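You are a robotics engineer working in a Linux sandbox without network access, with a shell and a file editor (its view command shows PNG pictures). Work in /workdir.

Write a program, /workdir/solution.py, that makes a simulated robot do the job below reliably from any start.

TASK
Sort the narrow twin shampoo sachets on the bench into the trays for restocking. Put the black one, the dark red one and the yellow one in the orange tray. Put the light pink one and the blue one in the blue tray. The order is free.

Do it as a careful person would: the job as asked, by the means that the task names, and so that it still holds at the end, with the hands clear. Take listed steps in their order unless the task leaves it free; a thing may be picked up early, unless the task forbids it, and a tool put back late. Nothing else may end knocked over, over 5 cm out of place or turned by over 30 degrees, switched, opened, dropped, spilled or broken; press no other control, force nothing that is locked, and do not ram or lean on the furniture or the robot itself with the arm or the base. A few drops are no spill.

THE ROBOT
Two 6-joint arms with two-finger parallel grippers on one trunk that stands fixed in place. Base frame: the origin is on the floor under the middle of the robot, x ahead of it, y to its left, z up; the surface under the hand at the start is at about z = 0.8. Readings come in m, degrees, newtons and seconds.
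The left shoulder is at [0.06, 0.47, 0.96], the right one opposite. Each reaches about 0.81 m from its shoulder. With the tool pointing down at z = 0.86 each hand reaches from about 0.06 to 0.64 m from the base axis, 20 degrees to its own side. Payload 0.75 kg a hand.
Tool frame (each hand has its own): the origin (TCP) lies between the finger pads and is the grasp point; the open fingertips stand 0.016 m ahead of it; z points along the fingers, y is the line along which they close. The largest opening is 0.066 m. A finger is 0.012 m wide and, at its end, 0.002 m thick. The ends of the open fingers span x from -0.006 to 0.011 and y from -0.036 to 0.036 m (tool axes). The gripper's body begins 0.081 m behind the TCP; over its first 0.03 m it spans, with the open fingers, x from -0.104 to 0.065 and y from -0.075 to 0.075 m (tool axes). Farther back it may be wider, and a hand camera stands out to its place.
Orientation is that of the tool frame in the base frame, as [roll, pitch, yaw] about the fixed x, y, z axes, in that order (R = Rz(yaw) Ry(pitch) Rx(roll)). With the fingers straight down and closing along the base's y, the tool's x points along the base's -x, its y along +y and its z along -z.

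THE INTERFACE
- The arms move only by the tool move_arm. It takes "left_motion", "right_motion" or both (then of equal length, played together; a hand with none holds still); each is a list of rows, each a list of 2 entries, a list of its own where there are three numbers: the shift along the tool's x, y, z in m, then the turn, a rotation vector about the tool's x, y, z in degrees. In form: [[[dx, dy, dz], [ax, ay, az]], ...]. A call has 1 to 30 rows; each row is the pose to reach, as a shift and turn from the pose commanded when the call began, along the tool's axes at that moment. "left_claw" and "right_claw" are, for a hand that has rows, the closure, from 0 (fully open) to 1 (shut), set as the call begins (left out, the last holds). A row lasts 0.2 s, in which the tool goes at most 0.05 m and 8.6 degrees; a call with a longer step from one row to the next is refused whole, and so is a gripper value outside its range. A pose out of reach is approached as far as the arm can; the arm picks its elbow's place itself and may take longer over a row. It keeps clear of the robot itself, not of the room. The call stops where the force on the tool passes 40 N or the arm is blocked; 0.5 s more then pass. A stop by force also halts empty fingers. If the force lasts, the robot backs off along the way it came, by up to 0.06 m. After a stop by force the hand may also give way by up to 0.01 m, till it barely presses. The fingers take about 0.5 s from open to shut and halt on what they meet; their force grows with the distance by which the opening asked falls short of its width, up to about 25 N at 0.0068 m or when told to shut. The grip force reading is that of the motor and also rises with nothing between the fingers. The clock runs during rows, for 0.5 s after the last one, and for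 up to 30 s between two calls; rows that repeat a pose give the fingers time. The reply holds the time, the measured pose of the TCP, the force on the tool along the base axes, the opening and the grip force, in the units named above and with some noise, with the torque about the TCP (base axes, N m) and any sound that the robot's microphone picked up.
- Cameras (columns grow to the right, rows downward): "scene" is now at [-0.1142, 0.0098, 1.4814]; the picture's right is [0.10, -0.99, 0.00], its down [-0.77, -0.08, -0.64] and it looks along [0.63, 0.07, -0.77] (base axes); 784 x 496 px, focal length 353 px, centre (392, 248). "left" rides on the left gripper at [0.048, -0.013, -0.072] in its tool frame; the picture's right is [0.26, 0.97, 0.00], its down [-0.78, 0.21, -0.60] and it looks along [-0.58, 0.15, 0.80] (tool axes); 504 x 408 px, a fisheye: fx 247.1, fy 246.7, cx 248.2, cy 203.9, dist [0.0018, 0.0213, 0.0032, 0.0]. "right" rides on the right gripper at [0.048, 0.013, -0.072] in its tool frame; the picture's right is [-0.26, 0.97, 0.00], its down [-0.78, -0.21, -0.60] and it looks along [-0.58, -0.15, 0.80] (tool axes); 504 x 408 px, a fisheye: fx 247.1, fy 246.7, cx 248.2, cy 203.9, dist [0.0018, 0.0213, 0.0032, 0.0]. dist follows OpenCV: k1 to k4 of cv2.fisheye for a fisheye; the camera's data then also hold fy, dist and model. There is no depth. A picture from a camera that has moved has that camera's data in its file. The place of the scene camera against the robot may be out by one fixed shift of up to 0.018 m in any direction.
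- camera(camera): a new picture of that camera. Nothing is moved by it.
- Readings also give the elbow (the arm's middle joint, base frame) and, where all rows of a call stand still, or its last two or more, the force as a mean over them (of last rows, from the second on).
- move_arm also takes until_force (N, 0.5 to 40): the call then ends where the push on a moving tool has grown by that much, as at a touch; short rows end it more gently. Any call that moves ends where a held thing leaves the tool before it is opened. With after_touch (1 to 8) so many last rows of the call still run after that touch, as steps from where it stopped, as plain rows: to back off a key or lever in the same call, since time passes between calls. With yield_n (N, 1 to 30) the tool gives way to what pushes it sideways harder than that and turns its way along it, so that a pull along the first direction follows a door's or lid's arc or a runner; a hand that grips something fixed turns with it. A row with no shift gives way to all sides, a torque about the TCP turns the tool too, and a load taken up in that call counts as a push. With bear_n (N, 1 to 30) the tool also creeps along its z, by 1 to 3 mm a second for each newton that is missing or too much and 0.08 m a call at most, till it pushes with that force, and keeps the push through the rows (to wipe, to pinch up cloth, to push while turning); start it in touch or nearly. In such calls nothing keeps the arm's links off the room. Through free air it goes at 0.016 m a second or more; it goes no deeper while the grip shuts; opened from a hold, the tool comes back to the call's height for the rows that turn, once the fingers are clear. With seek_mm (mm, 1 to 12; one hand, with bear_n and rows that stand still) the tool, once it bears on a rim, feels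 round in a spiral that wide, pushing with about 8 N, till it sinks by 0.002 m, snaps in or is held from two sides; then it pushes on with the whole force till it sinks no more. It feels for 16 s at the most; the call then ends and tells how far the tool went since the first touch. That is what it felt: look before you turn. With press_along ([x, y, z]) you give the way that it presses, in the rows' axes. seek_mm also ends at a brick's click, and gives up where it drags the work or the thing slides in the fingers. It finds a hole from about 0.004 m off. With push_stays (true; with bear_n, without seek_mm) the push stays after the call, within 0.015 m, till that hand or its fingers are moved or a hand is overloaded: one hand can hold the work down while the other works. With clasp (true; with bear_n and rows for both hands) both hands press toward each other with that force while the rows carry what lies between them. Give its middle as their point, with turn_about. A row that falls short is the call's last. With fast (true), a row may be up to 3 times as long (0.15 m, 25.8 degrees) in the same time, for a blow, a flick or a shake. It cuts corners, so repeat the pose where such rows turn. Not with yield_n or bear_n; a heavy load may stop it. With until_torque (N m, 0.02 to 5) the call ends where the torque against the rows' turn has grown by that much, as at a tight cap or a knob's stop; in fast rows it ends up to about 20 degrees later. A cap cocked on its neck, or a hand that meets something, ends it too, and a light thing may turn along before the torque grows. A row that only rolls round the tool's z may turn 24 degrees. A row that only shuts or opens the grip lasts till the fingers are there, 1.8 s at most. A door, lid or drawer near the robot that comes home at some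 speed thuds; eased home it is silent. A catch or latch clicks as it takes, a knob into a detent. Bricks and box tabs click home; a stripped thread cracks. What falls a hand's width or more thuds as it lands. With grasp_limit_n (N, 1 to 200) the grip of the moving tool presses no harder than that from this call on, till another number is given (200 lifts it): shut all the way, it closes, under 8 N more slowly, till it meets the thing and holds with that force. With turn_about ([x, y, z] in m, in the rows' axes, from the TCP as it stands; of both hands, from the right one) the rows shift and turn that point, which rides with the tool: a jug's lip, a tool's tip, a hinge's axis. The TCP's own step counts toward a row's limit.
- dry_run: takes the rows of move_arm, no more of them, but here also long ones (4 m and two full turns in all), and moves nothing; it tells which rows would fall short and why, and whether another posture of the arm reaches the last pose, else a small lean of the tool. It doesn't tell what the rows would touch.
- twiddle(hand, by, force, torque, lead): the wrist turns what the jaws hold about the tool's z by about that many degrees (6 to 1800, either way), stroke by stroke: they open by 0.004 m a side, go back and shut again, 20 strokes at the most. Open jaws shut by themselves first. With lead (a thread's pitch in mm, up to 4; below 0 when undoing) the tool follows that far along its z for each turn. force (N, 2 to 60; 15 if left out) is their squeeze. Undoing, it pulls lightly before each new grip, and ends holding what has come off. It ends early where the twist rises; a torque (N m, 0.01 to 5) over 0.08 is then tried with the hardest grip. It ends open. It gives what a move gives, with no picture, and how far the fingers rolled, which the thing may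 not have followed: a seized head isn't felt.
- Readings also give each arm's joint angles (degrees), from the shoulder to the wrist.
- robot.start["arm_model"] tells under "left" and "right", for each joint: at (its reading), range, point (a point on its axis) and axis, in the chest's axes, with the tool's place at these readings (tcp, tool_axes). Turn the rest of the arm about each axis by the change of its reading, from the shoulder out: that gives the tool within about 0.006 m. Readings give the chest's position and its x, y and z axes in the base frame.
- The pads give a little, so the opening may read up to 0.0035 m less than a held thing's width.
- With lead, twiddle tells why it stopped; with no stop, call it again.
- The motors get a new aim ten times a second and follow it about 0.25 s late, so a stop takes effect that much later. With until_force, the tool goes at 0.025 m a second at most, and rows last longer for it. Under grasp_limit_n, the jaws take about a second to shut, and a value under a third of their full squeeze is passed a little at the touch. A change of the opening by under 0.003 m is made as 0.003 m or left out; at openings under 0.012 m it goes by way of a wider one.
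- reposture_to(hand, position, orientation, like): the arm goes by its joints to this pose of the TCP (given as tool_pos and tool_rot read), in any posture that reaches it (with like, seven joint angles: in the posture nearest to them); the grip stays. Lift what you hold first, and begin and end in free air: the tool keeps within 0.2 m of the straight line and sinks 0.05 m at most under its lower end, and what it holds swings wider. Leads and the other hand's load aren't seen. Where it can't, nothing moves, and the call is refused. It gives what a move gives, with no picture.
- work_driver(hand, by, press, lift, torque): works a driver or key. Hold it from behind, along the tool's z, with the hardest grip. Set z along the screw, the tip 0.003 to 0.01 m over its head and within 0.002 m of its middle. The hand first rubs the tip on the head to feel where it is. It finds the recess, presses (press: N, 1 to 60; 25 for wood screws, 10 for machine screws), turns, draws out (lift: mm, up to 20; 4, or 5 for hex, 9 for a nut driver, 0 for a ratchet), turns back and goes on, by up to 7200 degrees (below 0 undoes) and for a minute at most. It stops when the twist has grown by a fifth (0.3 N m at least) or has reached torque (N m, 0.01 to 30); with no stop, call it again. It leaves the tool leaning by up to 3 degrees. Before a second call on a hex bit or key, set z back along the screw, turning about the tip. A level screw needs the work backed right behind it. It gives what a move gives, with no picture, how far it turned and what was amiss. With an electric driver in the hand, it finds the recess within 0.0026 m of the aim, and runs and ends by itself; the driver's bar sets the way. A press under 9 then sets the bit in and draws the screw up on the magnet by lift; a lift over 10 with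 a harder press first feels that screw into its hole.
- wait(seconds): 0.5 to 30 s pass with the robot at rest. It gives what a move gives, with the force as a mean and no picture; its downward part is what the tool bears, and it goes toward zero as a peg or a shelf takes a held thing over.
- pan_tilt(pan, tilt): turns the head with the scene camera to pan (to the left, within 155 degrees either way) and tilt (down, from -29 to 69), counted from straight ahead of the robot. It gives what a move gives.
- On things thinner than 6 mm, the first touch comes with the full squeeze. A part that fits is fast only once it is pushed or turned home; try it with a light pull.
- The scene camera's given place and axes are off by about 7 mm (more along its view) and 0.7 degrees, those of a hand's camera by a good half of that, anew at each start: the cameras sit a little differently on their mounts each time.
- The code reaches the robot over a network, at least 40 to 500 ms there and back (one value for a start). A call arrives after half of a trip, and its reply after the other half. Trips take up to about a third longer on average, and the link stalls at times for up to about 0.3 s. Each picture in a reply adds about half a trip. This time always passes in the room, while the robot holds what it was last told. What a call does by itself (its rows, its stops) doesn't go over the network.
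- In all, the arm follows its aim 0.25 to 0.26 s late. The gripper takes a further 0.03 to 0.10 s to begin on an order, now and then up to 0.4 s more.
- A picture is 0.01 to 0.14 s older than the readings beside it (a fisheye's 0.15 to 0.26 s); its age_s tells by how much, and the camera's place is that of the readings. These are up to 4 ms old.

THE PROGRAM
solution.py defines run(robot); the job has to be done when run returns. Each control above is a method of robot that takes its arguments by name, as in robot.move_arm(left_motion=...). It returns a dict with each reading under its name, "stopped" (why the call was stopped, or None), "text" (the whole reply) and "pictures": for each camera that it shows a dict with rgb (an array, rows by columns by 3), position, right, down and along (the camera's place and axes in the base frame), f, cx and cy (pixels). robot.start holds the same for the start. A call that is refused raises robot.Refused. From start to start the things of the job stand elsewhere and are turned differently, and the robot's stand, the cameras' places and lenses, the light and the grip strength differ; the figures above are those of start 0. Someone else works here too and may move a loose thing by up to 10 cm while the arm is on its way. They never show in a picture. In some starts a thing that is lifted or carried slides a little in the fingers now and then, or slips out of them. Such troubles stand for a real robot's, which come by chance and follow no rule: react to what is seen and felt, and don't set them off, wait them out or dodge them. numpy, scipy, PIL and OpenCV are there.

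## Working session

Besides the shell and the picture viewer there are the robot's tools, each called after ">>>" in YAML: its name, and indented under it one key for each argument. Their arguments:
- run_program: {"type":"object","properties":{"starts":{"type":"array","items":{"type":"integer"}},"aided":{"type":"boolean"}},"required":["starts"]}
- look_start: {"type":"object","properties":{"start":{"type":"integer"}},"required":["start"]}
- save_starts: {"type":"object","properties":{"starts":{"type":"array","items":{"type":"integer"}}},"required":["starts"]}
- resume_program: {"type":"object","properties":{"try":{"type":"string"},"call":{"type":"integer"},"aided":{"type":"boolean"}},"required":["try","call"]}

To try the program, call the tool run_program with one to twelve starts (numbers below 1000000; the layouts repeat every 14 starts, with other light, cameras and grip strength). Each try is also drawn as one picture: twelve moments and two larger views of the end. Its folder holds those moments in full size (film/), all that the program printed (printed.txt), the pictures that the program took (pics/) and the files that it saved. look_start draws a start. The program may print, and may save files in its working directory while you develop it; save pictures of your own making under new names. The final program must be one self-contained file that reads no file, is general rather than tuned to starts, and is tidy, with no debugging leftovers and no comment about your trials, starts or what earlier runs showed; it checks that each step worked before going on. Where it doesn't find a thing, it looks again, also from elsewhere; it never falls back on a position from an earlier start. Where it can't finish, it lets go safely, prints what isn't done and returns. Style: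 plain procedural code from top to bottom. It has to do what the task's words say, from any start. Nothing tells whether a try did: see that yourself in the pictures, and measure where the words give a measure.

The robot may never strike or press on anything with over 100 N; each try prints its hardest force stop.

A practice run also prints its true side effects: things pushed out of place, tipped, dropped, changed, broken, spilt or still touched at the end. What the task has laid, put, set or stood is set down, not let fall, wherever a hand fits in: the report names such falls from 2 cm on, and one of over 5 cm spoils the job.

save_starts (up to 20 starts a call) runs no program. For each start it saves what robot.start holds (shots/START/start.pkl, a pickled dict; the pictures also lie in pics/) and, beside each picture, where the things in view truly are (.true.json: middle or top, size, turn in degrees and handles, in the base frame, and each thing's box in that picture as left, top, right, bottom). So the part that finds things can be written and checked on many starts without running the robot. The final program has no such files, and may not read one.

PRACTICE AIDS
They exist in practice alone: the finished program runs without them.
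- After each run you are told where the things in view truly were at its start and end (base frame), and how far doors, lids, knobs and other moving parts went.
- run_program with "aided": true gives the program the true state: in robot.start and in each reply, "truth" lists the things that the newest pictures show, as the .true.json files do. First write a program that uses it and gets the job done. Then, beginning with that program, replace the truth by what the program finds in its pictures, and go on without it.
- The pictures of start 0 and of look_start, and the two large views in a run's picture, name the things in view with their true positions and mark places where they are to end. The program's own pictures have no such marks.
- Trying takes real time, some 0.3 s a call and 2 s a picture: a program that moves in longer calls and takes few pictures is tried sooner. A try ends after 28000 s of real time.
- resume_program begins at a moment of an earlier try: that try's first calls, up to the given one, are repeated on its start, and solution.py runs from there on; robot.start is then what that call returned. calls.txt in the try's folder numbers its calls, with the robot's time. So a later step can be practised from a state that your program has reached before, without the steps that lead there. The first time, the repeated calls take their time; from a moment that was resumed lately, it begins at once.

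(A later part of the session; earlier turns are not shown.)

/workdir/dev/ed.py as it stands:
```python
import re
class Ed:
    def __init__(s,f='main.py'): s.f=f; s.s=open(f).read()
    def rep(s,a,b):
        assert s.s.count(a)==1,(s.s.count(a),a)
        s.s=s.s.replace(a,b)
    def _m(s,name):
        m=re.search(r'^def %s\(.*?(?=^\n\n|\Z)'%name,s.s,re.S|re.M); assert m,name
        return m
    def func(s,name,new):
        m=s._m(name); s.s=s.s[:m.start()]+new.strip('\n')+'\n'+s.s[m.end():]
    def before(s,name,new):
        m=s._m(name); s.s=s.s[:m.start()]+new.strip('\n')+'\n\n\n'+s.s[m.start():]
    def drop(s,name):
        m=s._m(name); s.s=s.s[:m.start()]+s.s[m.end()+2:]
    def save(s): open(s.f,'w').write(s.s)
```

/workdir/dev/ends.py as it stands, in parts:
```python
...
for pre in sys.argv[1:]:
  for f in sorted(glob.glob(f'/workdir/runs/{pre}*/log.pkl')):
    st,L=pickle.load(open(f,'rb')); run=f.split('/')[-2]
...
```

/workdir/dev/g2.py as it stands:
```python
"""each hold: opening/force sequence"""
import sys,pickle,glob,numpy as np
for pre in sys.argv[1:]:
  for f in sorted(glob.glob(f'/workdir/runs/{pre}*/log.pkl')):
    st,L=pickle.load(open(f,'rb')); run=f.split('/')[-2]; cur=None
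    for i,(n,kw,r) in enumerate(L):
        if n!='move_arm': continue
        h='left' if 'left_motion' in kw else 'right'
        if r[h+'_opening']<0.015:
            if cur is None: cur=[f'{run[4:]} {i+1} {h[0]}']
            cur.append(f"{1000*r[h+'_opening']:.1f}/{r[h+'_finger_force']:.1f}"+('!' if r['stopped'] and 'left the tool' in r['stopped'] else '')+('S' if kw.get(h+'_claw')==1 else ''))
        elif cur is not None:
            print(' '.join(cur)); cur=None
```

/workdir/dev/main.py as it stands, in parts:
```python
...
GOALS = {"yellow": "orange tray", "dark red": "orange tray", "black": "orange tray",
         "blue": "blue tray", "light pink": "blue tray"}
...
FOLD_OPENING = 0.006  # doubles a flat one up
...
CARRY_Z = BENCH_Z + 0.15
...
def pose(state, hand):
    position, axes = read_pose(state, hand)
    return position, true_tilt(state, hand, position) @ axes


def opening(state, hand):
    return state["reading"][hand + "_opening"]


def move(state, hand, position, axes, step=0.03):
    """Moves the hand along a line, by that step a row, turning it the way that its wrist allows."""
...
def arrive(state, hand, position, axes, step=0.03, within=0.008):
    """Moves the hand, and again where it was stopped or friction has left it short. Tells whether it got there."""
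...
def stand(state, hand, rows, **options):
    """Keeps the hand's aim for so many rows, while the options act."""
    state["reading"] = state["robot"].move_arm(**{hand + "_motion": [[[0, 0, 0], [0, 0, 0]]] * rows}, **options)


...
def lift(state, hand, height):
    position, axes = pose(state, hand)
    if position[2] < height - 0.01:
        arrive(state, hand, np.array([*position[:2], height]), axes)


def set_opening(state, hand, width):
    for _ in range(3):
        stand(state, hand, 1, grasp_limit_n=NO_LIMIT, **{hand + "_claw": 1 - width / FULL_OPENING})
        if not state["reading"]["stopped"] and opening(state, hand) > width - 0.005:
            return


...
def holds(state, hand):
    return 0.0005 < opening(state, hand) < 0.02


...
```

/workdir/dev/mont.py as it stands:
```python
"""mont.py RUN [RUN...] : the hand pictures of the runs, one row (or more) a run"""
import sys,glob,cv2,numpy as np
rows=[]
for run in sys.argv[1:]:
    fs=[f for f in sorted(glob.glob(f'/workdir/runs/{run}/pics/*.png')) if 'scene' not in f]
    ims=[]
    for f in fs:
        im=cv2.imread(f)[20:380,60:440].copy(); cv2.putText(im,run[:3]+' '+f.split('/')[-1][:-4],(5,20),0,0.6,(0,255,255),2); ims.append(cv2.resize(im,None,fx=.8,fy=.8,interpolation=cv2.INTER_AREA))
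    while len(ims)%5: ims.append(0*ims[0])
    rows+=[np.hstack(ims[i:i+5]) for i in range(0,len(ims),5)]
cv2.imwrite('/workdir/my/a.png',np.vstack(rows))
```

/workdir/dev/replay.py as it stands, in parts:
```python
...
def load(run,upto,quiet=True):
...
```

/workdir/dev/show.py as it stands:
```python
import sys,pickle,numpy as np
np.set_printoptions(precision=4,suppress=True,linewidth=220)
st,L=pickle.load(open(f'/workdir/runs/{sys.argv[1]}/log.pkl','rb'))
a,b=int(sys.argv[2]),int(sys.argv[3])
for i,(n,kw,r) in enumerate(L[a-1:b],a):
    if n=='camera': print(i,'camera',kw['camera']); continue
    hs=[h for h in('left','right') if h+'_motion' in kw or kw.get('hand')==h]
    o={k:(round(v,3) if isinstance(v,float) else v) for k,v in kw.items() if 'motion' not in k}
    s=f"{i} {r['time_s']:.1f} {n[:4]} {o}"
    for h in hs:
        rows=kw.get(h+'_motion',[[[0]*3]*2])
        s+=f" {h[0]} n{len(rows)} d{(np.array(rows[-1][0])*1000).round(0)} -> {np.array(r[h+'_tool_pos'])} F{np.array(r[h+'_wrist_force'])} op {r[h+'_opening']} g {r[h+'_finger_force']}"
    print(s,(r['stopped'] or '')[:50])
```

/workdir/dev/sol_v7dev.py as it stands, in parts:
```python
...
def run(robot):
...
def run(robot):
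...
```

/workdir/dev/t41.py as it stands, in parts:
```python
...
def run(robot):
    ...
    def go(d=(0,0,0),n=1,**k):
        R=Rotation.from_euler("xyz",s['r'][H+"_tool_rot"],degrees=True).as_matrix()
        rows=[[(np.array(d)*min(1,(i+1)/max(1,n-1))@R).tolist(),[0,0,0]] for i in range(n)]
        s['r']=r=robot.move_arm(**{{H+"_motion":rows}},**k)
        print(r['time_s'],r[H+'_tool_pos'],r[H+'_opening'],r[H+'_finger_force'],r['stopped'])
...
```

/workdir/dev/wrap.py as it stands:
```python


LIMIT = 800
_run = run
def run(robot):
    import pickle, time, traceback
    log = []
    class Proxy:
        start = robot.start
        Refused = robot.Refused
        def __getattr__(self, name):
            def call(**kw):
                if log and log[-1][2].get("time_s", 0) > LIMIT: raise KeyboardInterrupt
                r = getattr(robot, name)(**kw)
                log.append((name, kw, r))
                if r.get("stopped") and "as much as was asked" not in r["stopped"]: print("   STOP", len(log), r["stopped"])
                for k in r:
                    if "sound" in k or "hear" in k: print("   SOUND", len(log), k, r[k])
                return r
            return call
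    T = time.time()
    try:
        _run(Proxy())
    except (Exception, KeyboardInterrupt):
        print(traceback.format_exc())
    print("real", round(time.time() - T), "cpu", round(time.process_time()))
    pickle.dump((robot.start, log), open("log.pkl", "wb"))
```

>>> resume_program:
  try: "020_start32"
  call: 190
  aided: true

```text
start 32: the program ran to its end; ended at 310 s after 17 calls; force stops 1, the hardest at 40 N; side effects: none; picture: runs/022_start32/film.png
truly, at the start (base frame, m): shampoo twin sachet middle [0.437, -0.152, 0.808], turned 174.0 degrees; softener tray middle [0.656, -0.197, 0.83], turned 48.0 degrees; shampoo twin sachet middle [0.388, 0.229, 0.809], turned 16.0 degrees; orange powder tray middle [0.587, 0.044, 0.83], turned -161.0 degrees; shampoo twin sachet middle [0.31, -0.249, 0.808], turned 47.0 degrees; shampoo twin sachet middle [0.267, -0.034, 0.809], turned 101.0 degrees; shampoo twin sachet middle [0.513, 0.249, 0.808], turned -98.0 degrees
truly, at the end (base frame, m): shampoo twin sachet middle [0.674, -0.209, 0.809]; softener tray middle [0.656, -0.197, 0.83], turned 48.0 degrees; shampoo twin sachet middle [0.587, 0.04, 0.817]; orange powder tray middle [0.585, 0.043, 0.83], turned -161.0 degrees; shampoo twin sachet middle [0.566, 0.041, 0.814]; shampoo twin sachet middle [0.609, 0.047, 0.814]; left bench drawer middle [0.407, 0.163, 0.664], slid to 0.0 (shut 0.0, open 0.33); green powder tray middle [0.915, -0.061, 0.83], turned -90.0 degrees; purple powder tray middle [0.915, 0.157, 0.83], turned -90.0 degrees; kitchen scale tare button middle [0.514, -0.49, 0.819], slid to -0.0 (shut 0.0, open 0.002)
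truly, parts that move: left bench drawer slides from 0 (shut) to 330 (open) mm: 0 at the start, 0 to 0 on the way, 0 at the end; middle bench drawer slides from 0 (shut) to 330 (open) mm: -0 at the start, -0 to -0 on the way, -0 at the end; kitchen scale tare button slides from 0 (shut) to 2 (open) mm: -0 at the start, -0 to -0 on the way, -0 at the end
295.2 [0.5712, 0.0036, 0.845] 0.006 0.4 None
296.2 [0.5713, 0.0039, 0.845] 0.012 0.1 None
297.5 [0.5714, 0.0039, 0.8449] 0.02 0.1 None
298.5 [0.5713, 0.0039, 0.8449] 0.034 0.1 None
299.5 [0.5715, 0.0039, 0.845] 0.034 0.1 None
301.2 [0.569, 0.0066, 0.8487] 0.034 0.0 None
302.6 [0.5684, 0.0075, 0.859] 0.034 0.0 None
304.1 [0.5676, 0.0079, 0.8688] 0.034 0.0 None
305.3 [0.5683, 0.0071, 0.8741] 0.045 0.0 None
307.1 [0.5699, 0.0064, 0.9332] 0.045 0.1 None
308.1 [0.5699, 0.0064, 0.9334] 0.066 0.0 None
309.4 [0.5603, 0.0074, 0.9395] 0.066 0.1 stopped in row 3 (left hand): the force on the tool passed its limit at 40 N (the readings are from after the stop); the commanded pose is now the measured one
```

```bash
cd /workdir/dev; cp sol_v7dev.py ../solution.py; python mont.py 022_start32
```

```text
(no output)
```

View /workdir/my/a.png

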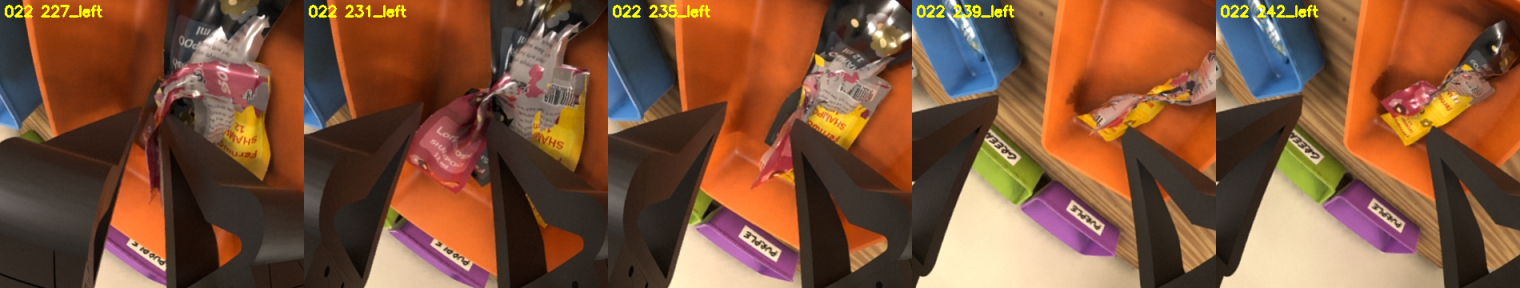

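```bash
cd /workdir/dev; cat > held.py <<'EOF'
"""held.py prefix : last picture of each hold before release"""
import sys,pickle,glob,numpy as np,cv2
ims=[]
for pre in sys.argv[1:]:
  for f in sorted(glob.glob(f'/workdir/runs/{pre}*/log.pkl')):
    st,L=pickle.load(open(f,'rb')); run=f.split('/')[-2]
    out=[]; last=None
    for i,(n,kw,r) in enumerate(L):
        if n=='camera' and kw['camera']!='scene': last=(i+1,r['pictures'][kw['camera']]['rgb'])
        if n=='move_arm' and last:
            for h in('left','right'):
                if abs(kw.get(h+'_claw',0)-0.485)<0.01: out.append(last); last=None
    row=[]
    for k in range(6):
        if k<len(out):
            im=np.ascontiguousarray(out[k][1][40:290,130:380]); cv2.putText(im,f'{run[9:]}:{out[k][0]}',(5,20),0,0.7,(255,255,0),2)
        else: im=np.zeros((250,250,3),np.uint8)
        row.append(cv2.resize(im,None,fx=.8,fy=.8,interpolation=cv2.INTER_AREA))
    ims.append(np.hstack(row))
cv2.imwrite('/workdir/my/a.png',np.vstack(ims)[...,::-1])
EOF
python held.py 020; cp ../my/a.png ../my/b.png; python held.py 016
```

```text
(no output)
```

View /workdir/my/b.png

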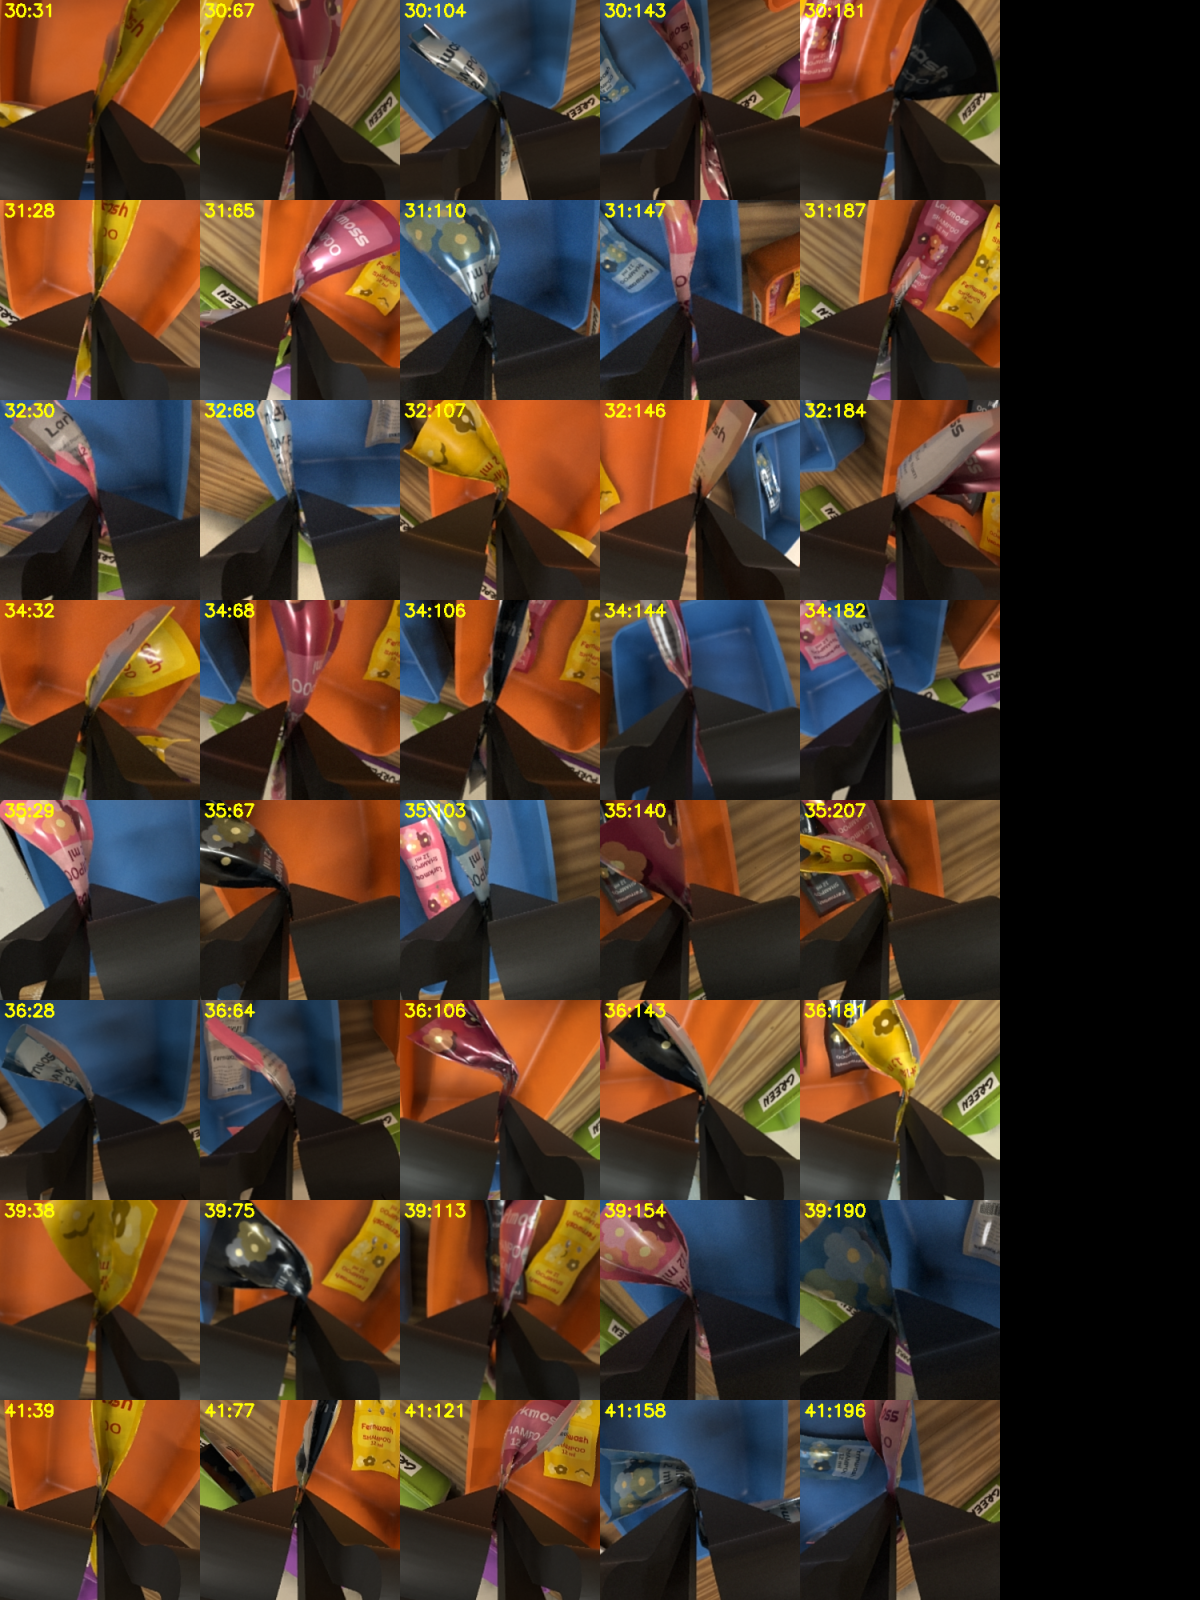

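View /workdir/my/a.png

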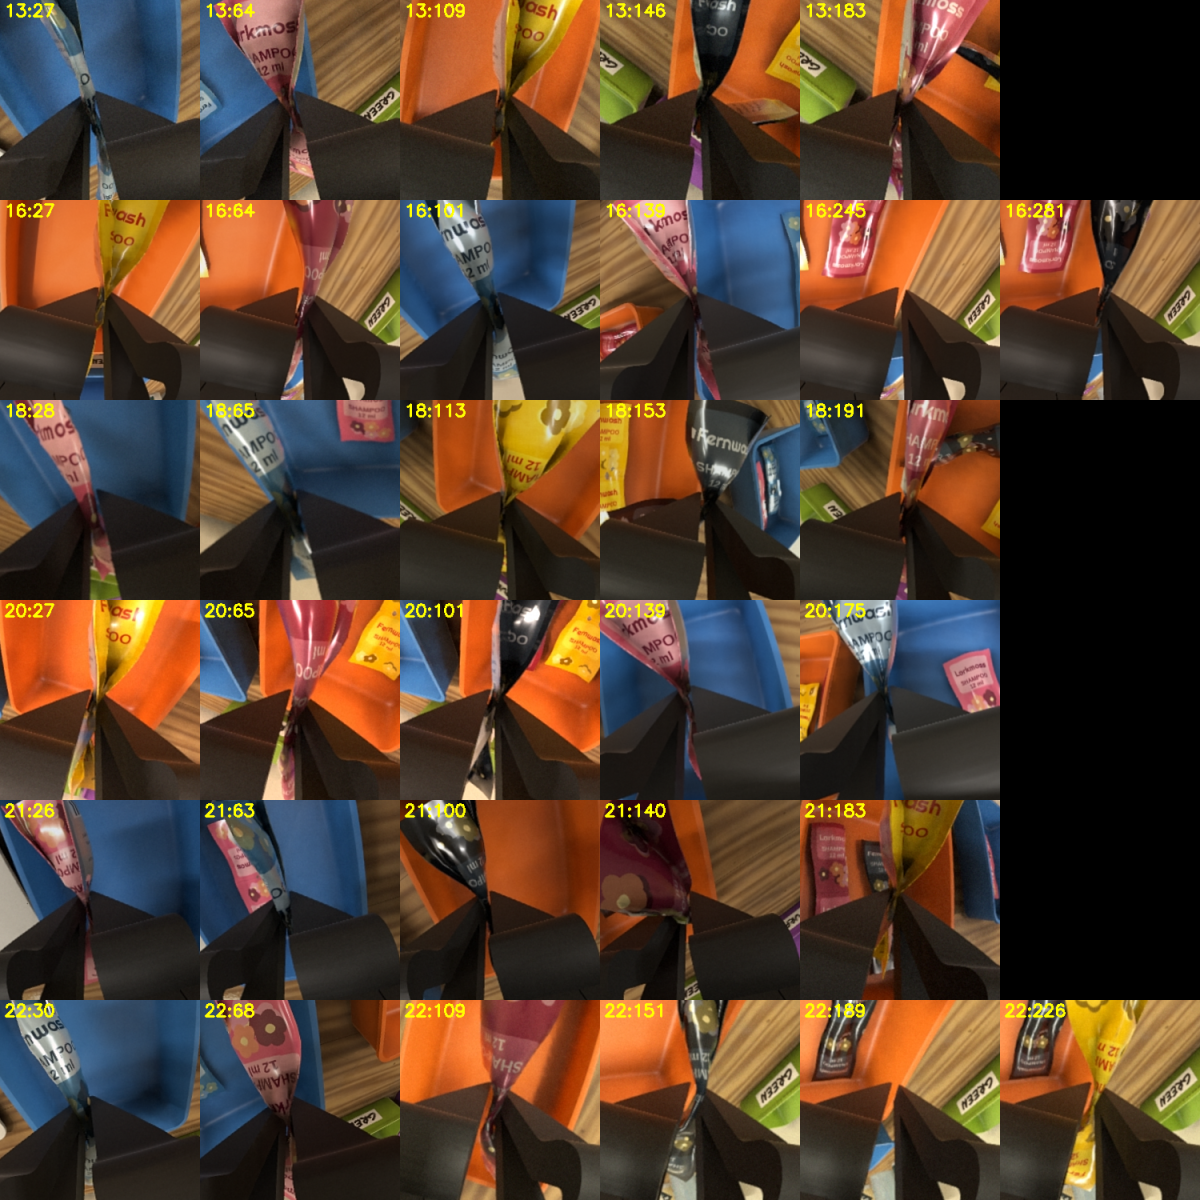

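```bash
cd /workdir/dev; python g2.py 017; python g2.py 015;  python g2.py 014; sed -n '/^def holds/,/^def park/p' main_v6.py | head -20; python show.py 016_start22 176 192; python show.py 016_start16 234 246
```

```text
start28 22 l 3.9/0.7! 4.0/0.5 3.1/1.5 3.1/1.0 3.1/1.8 3.1/1.0 3.0/1.2 3.1/1.4 3.1/1.8 3.1/1.6
start28 60 l 1.8/33.3 3.9/0.3 1.8/32.2S 1.7/32.8 1.7/32.8 1.5/32.0 1.2/31.2 1.5/32.1 1.6/32.0 1.6/32.7 1.6/32.2
start28 98 l 4.0/3.9 3.5/3.1 3.5/2.0 3.4/1.8 3.4/2.2 3.4/2.5 3.4/2.9 3.5/2.5 3.5/2.8 3.5/3.2 3.5/3.0 3.5/2.9 3.5/2.6 3.4/2.6
start28 139 r 3.5/2.6 3.3/1.5 3.2/1.9! 3.3/1.5 3.2/2.5 3.2/1.5 3.2/1.8 3.2/2.0
start28 176 r 2.0/23.7! 1.9/29.3 4.6/2.1 1.9/25.0 1.9/29.7 1.9/29.8 4.4/1.5 1.9/30.6 4.1/1.7
start29 24 r 1.8/28.4! 3.9/4.5 3.6/3.8 3.6/3.7 3.4/3.1 3.4/2.8 3.1/1.8! 3.1/1.9 3.1/2.2 3.1/1.9 3.1/1.7
start29 62 r 4.4/1.9! 4.4/2.4 1.8/30.4 2.1/28.9 4.2/1.5 4.2/0.9 2.9/2.1 2.9/2.2 2.9/2.4 2.9/2.4
start29 100 l 3.4/5.1! 3.4/5.0 3.1/3.7 3.1/2.9 2.6/3.1 2.6/3.7 2.6/2.5 2.6/3.4 2.6/2.3
start29 140 l 4.7/1.9! 4.2/1.7 4.4/1.5 4.4/3.0 1.8/31.6 1.8/31.3 3.6/0.8 3.6/0.7 3.4/1.0 3.4/1.1
start29 178 l 3.6/2.4 3.6/2.7 3.6/2.5 3.6/2.1 3.6/2.4 3.6/1.4 3.6/2.2 3.4/2.1 3.6/2.2
start30 23 l 4.1/3.0 3.7/2.2 3.7/2.0 3.7/2.3 3.7/2.5 3.7/2.8 3.7/1.8 3.7/2.3 3.7/2.4
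start30 59 l 3.3/1.7 3.0/1.2 3.0/1.6 3.0/1.2 3.0/1.1 3.0/1.3 3.0/0.8 3.0/1.5
start30 96 r 3.3/3.5 3.3/3.5! 3.0/3.1 3.0/2.5 3.0/2.6 3.0/2.1 3.0/2.5 3.0/3.0 3.0/2.5 3.0/2.6
start30 135 r 4.4/1.0! 4.4/1.5 4.1/1.0 1.9/31.3 1.9/30.6 1.9/27.1 3.0/1.4 3.0/1.7 3.3/3.0 3.0/2.0 3.0/1.7
start30 214 r 4.4/0.9! 1.9/32.7 4.1/0.8 1.9/32.3 3.0/1.0 3.0/1.0 3.0/0.8 3.0/1.2
start30 242 l 4.4/1.7 1.9/33.6 4.1/0.0 0.0/26.1S
start30 264 l 1.9/32.7 4.1/0.4 3.3/0.3 1.5/33.1S 1.1/33.7 1.1/33.3 0.7/32.6 0.7/33.3 0.7/32.4
start30 292 l 1.9/31.4 1.9/26.4 3.7/0.0 0.0/25.7S
start30 312 l 1.9/31.4 4.1/1.4 4.4/1.5 1.5/31.1 3.0/0.4 1.5/33.5S 1.5/32.6 0.7/33.4 0.4/29.7
start31 34 r 3.8/0.2 4.1/0.5 3.9/0.6 4.3/1.0 2.8/1.4 2.8/1.5 2.8/1.3 2.8/1.9 2.8/2.0 2.8/1.5 2.8/1.4
start31 73 r 2.0/27.7 3.4/2.7 4.2/0.9 2.9/2.5 2.9/2.1 2.9/2.5 2.9/2.4 2.9/2.1
start31 109 l 2.0/31.0 4.3/1.6 2.8/4.1 2.8/4.5 2.7/4.6 2.7/3.2 2.5/3.6 2.5/3.5
start31 144 l 3.6/5.1 2.8/3.2! 2.5/1.4 2.4/0.9 2.5/1.3 2.5/1.6 2.5/1.7 2.5/2.0 2.7/1.7 2.5/1.5
start31 183 l 4.3/2.1 3.4/2.3 3.4/2.9 2.7/2.2 2.0/29.1 4.2/1.4 3.1/2.4 3.2/2.4
start32 27 r 4.5/1.6! 2.0/29.9 4.3/1.5 4.0/7.2 3.5/2.3 3.5/2.2 3.2/2.4 3.2/2.2
start32 66 r 1.8/32.6 1.8/31.9 3.7/0.0 1.8/33.6S 1.8/33.1 1.8/33.2 1.5/32.7 1.5/33.0 1.8/32.8 1.8/33.1 1.8/33.0 1.8/32.9 1.8/33.3
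start32 107 l 4.5/2.1! 4.3/2.1 4.3/1.9 2.7/1.6 2.7/1.4 2.7/1.9 2.7/1.5 2.7/1.5 2.7/1.9 2.7/1.3 2.7/1.5
start32 146 l 2.0/31.0 2.0/32.0 3.0/2.4 3.0/3.1 3.0/3.0 3.0/2.4 3.2/3.1 3.2/2.9 3.2/2.8
start32 186 l 2.0/29.3 4.0/1.0 4.0/0.9 1.8/32.8 3.5/1.6 1.8/32.2 2.5/0.0 2.5/0.1 2.5/0.0 0.0/25.8S 0.0/26.1 0.0/25.9
start33 21 r 1.9/29.4! 1.9/28.7! 1.9/30.2 3.0/2.3 2.7/4.1 2.7/3.6 2.7/3.3 2.7/3.7 2.7/3.7 2.7/3.3 2.6/3.6 2.7/2.8 2.6/3.6 2.5/2.7
start33 66 r 1.8/32.1 2.4/1.9 3.7/0.3 1.7/32.8S 1.7/32.6 1.7/33.1 1.4/32.0 1.1/31.2 1.2/31.7 1.0/30.9 1.0/31.0 1.1/31.0 1.2/31.2 1.2/31.2 1.0/31.1 1.0/31.0 1.0/30.6 1.2/31.4 1.1/30.8 1.1/31.7
start33 119 l 2.9/2.6 2.5/1.2 2.5/1.1 2.7/2.0 2.6/1.5 2.7/2.5 2.6/2.2 2.6/1.7 2.6/1.5
start33 155 l 1.9/33.4 4.3/1.0 4.3/1.1 2.8/1.3 2.9/1.8 2.8/2.3 2.8/0.8 3.0/2.2
start33 190 l 4.0/1.3 2.0/22.4! 2.7/1.8 2.9/2.2 2.9/2.1 2.9/2.1 2.8/2.2 2.8/1.8 2.8/1.7 2.8/1.7
start34 24 l 3.5/2.6 3.5/3.4 3.7/3.4 3.5/2.9 3.5/3.8 3.5/3.3 3.7/3.5 3.7/2.9
start34 60 l 1.5/28.7 3.2/1.2 3.2/1.7 3.2/1.6 3.2/1.6 3.2/1.1 3.2/1.6 3.2/1.3 3.2/0.8 3.2/1.3
start34 96 l 3.7/1.4 4.3/1.6 4.3/1.2 4.3/1.2 4.3/0.9 3.5/0.0 3.5/0.1 3.5/0.1 3.5/0.1 0.0/25.8S 0.0/26.4 0.0/26.0
start34 132 r 3.7/2.4 4.0/1.1 4.3/1.6 2.7/2.4 2.7/1.5 2.7/1.9 2.7/2.1 2.7/2.2
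start34 169 r 4.5/2.1! 4.3/0.8 4.0/1.1 3.0/2.2 3.0/2.2 3.0/2.1 3.0/2.6 3.0/2.6 3.0/2.7 3.2/3.2 3.0/2.0
def holds(state, hand):
    """Whether a sachet is between the fingers. Where they hardly feel one, they shut to find out."""
    if opening(state, hand) < 0.02 and state["reading"][hand + "_finger_force"] < 0.5:
        stand(state, hand, 1, **{hand + "_claw": 1})
        print("    shut", opening(state, hand), state["reading"][hand + "_finger_force"])
    return 0.001 < opening(state, hand) < 0.02


def park(state, hand):
176 259.7 move {'bear_n': 4, 'press_along': [0.0007946597263745068, -0.005635630695820846, 0.999983803960134]} l n5 d[0 0 0] -> [0.5298 0.3901 0.8171] F[ 2.6 -0.1  5.3] op 0.0657 g 0.1 
177 261.3 move {'bear_n': 4, 'press_along': [0.0007626099372285541, -0.005621149469216919, 0.999983910422927]} l n5 d[0 0 0] -> [0.5301 0.3902 0.8166] F[-2.7 -0.1 11.6] op 0.0657 g 0.2 
178 camera left
179 262.8 move {} l n2 d[ 0.  0. -6.] -> [0.5301 0.3901 0.8168] F[-1.   0.4  4.4] op 0.0657 g 0.2 
180 264.0 move {'left_claw': 0.939} l n1 d[0 0 0] -> [0.5297 0.3894 0.8166] F[-2.2  1.1  5.3] op 0.0046 g 4.3 
181 265.7 move {} l n6 d[   3.    8. -133.] -> [0.5254 0.3906 0.8766] F[10.6 -2.6  2.3] op 0.004 g 1.1 stopped in row 4 (left hand): the held thing left 
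182 267.1 move {} l n4 d[  1.   5. -73.] -> [0.5274 0.3911 0.9357] F[ 0.8 -0.4 -9.1] op 0.004 g 0.9 
183 268.1 move {} l n2 d[ -2.   2. -14.] -> [0.5303 0.3899 0.9498] F[ 0.5 -0.1 -9.4] op 0.0036 g 1.1 
184 270.7 move {} l n10 d[-242.  -23.  -17.] -> [0.544  0.1468 0.9807] F[-14.8  10.6  -1.7] op 0.0033 g 0.0 
185 271.7 move {} l n2 d[ 6. -6. 19.] -> [0.5467 0.1455 0.9634] F[-6.1  3.6  2.8] op 0.0033 g 0.1 
186 camera left
187 camera left
188 273.9 move {} l n5 d[-74.  31.  85.] -> [0.613  0.0618 0.9168] F[-20.1  15.6   0. ] op 0.0033 g 0.1 
189 camera left
190 275.8 move {} l n5 d[ 15. -21.  29.] -> [0.6112 0.0602 0.8795] F[-22.1  17.2  -0.7] op 0.0033 g 0.2 
191 277.3 move {} l n5 d[ 10. -13.  27.] -> [0.6125 0.0587 0.8518] F[0.8 1.1 5.5] op 0.0033 g 0.0 
192 278.3 move {} l n2 d[ 2. -2.  2.] -> [0.6098 0.0588 0.8443] F[ 1.1 -1.   4. ] op 0.0033 g 0.2 
234 358.6 move {'bear_n': 4, 'press_along': [-0.023711259270980344, 0.03727045621951032, 0.9990238682218631]} l n5 d[0 0 0] -> [0.3194 0.0161 0.8165] F[ 2.7 -4.9  8.5] op 0.0658 g 0.4 
235 camera left
236 360.1 move {} l n2 d[-0. -0. -4.] -> [0.3192 0.0163 0.8165] F[ 1.9 -3.9  3.8] op 0.0655 g 0.0 
237 362.1 move {'left_claw': 0.939} l n1 d[0 0 0] -> [0.319  0.017  0.8168] F[ 1.3 -3.3  4.5] op 0.0042 g 0.9 
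238 363.9 move {} l n6 d[  -3.  -10. -133.] -> [0.3182 0.0191 0.925 ] F[ 0.7 -1.2 -7.9] op 0.004 g 0.6 
239 364.9 move {} l n2 d[  0.  -3. -25.] -> [0.3187 0.0169 0.9513] F[ 2.7 -7.9 -5.2] op 0.004 g 0.7 
240 370.6 move {} l n25 d[-279. -139.    4.] -> [0.5714 0.1966 0.9813] F[-18.3   8.8  -3.2] op 0.004 g 0.0 
241 371.5 move {} l n2 d[ 3. -4. 18.] -> [0.5745 0.1964 0.9641] F[-18.1   9.7  -1.9] op 0.004 g 0.0 
242 camera left
243 camera left
244 373.8 move {} l n5 d[-67.  32.  70.] -> [0.6271 0.1201 0.9194] F[-21.2  14.4  -0.9] op 0.004 g 0.0 
245 camera left
246 375.3 move {} l n2 d[1. 2. 1.] -> [0.6302 0.1189 0.9203] F[-23.6  15.   -2.5] op 0.004 g 0.1 
```

```bash
cd /workdir/dev; cat > e50.py <<'EOF'
from ed import Ed
e=Ed()
e.rep('''FOLD_OPENING = 0.006  # doubles a flat one up
TOUCH_FORCE, GRIP_FORCE, NO_LIMIT = 4, 5, 200
''','''FOLD_OPENING = 0.006  # doubles a flat one up
PINCH_OPENING = 0.004  # holds a doubled one lightly
SLACK_FORCE, TOUCH_FORCE, GRIP_FORCE, NO_LIMIT = 1, 4, 5, 200
''')
e.func('pinch','''
def pinch(state, hand, width):
    """Doubles the sachet up, easing the fingertips off the bench as far as they stick on it."""
    ease = np.clip(state["reading"][hand + "_wrist_force"][2] / 2000, 0.003, 0.007)
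    for rise in (ease, 0.003, 0.003):
        position, axes = pose(state, hand)
        move(state, hand, position + [0, 0, rise], axes)
        set_opening(state, hand, width)
        print("    pinch", round(rise, 4), (pose(state, hand)[0] - position).round(4), opening(state, hand), state["reading"][hand + "_finger_force"])
        if opening(state, hand) < width + 0.005:
            return


def grip(state, hand):
    for _ in range(3):
        stand(state, hand, 2, grasp_limit_n=GRIP_FORCE, **{hand + "_claw": 1})
        if not state["reading"]["stopped"]:
            return
''')
e.before('park','''
def secure_hold(state, hand):
    """Shuts the fingers where their hold has gone slack. Tells whether a sachet is between them."""
    if holds(state, hand) and state["reading"][hand + "_finger_force"] < SLACK_FORCE:
        print("    slack", opening(state, hand), state["reading"][hand + "_finger_force"])
        grip(state, hand)
    return holds(state, hand)
''')
e.before('tip_depth','''
def count_in(state, name):
    return sum(GOALS[colour] == name for colour in state["done"])
''')
e.rep('''    count = sum(GOALS[colour] == name for colour in state["done"])
    toward_first''','''    count = count_in(state, name)
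    toward_first''')
e.before('pick','''
def take_hold(state, hand, colour):
    """Closes the fingers on the sachet. Tells whether they hold it.

    A shut grip is the surest, but may kink a sachet, which then digs into those under it.
    So one that will lie on top of others is only pinched, at the first try.
    """
    if count_in(state, GOALS[colour]) >= 2 and state["tries"][colour] == 1:
        pinch(state, hand, PINCH_OPENING)
    else:
        pinch(state, hand, FOLD_OPENING)
        grip(state, hand)
    return secure_hold(state, hand)
''')
e.rep('''            pinch(state, hand)
            if holds(state, hand):
                lift(state, hand, CARRY_Z)
                return holds(state, hand)
''','''            if take_hold(state, hand, colour):
                lift(state, hand, CARRY_Z)
                return secure_hold(state, hand)
''')
e.rep('''        if plan is None or not holds(state, hand):
            return False
        expected, tray''','''        if plan is None or not secure_hold(state, hand):
            return False
        expected, tray''')
e.rep('''        if tray is None or not holds(state, hand):''','''        if tray is None or not secure_hold(state, hand):''')
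e.rep('''        if position is None:
            continue

        above,''','''        if position is None or not secure_hold(state, hand):
            continue

        above,''')
e.rep('''            arrive(state, hand, position + off_wall + [0, 0, 0.022], axes, 0.01)
''','''            move(state, hand, position + [0, 0, 0.02], axes, 0.01)
            arrive(state, hand, position + off_wall + [0, 0, 0.024], axes, 0.01)
''')
e.save()
EOF
PYTHONPATH=. python e50.py; cat main.py wrap.py > ../solution.py; python -c "import ast;ast.parse(open('../solution.py').read())"
```

```text
(no output)
```

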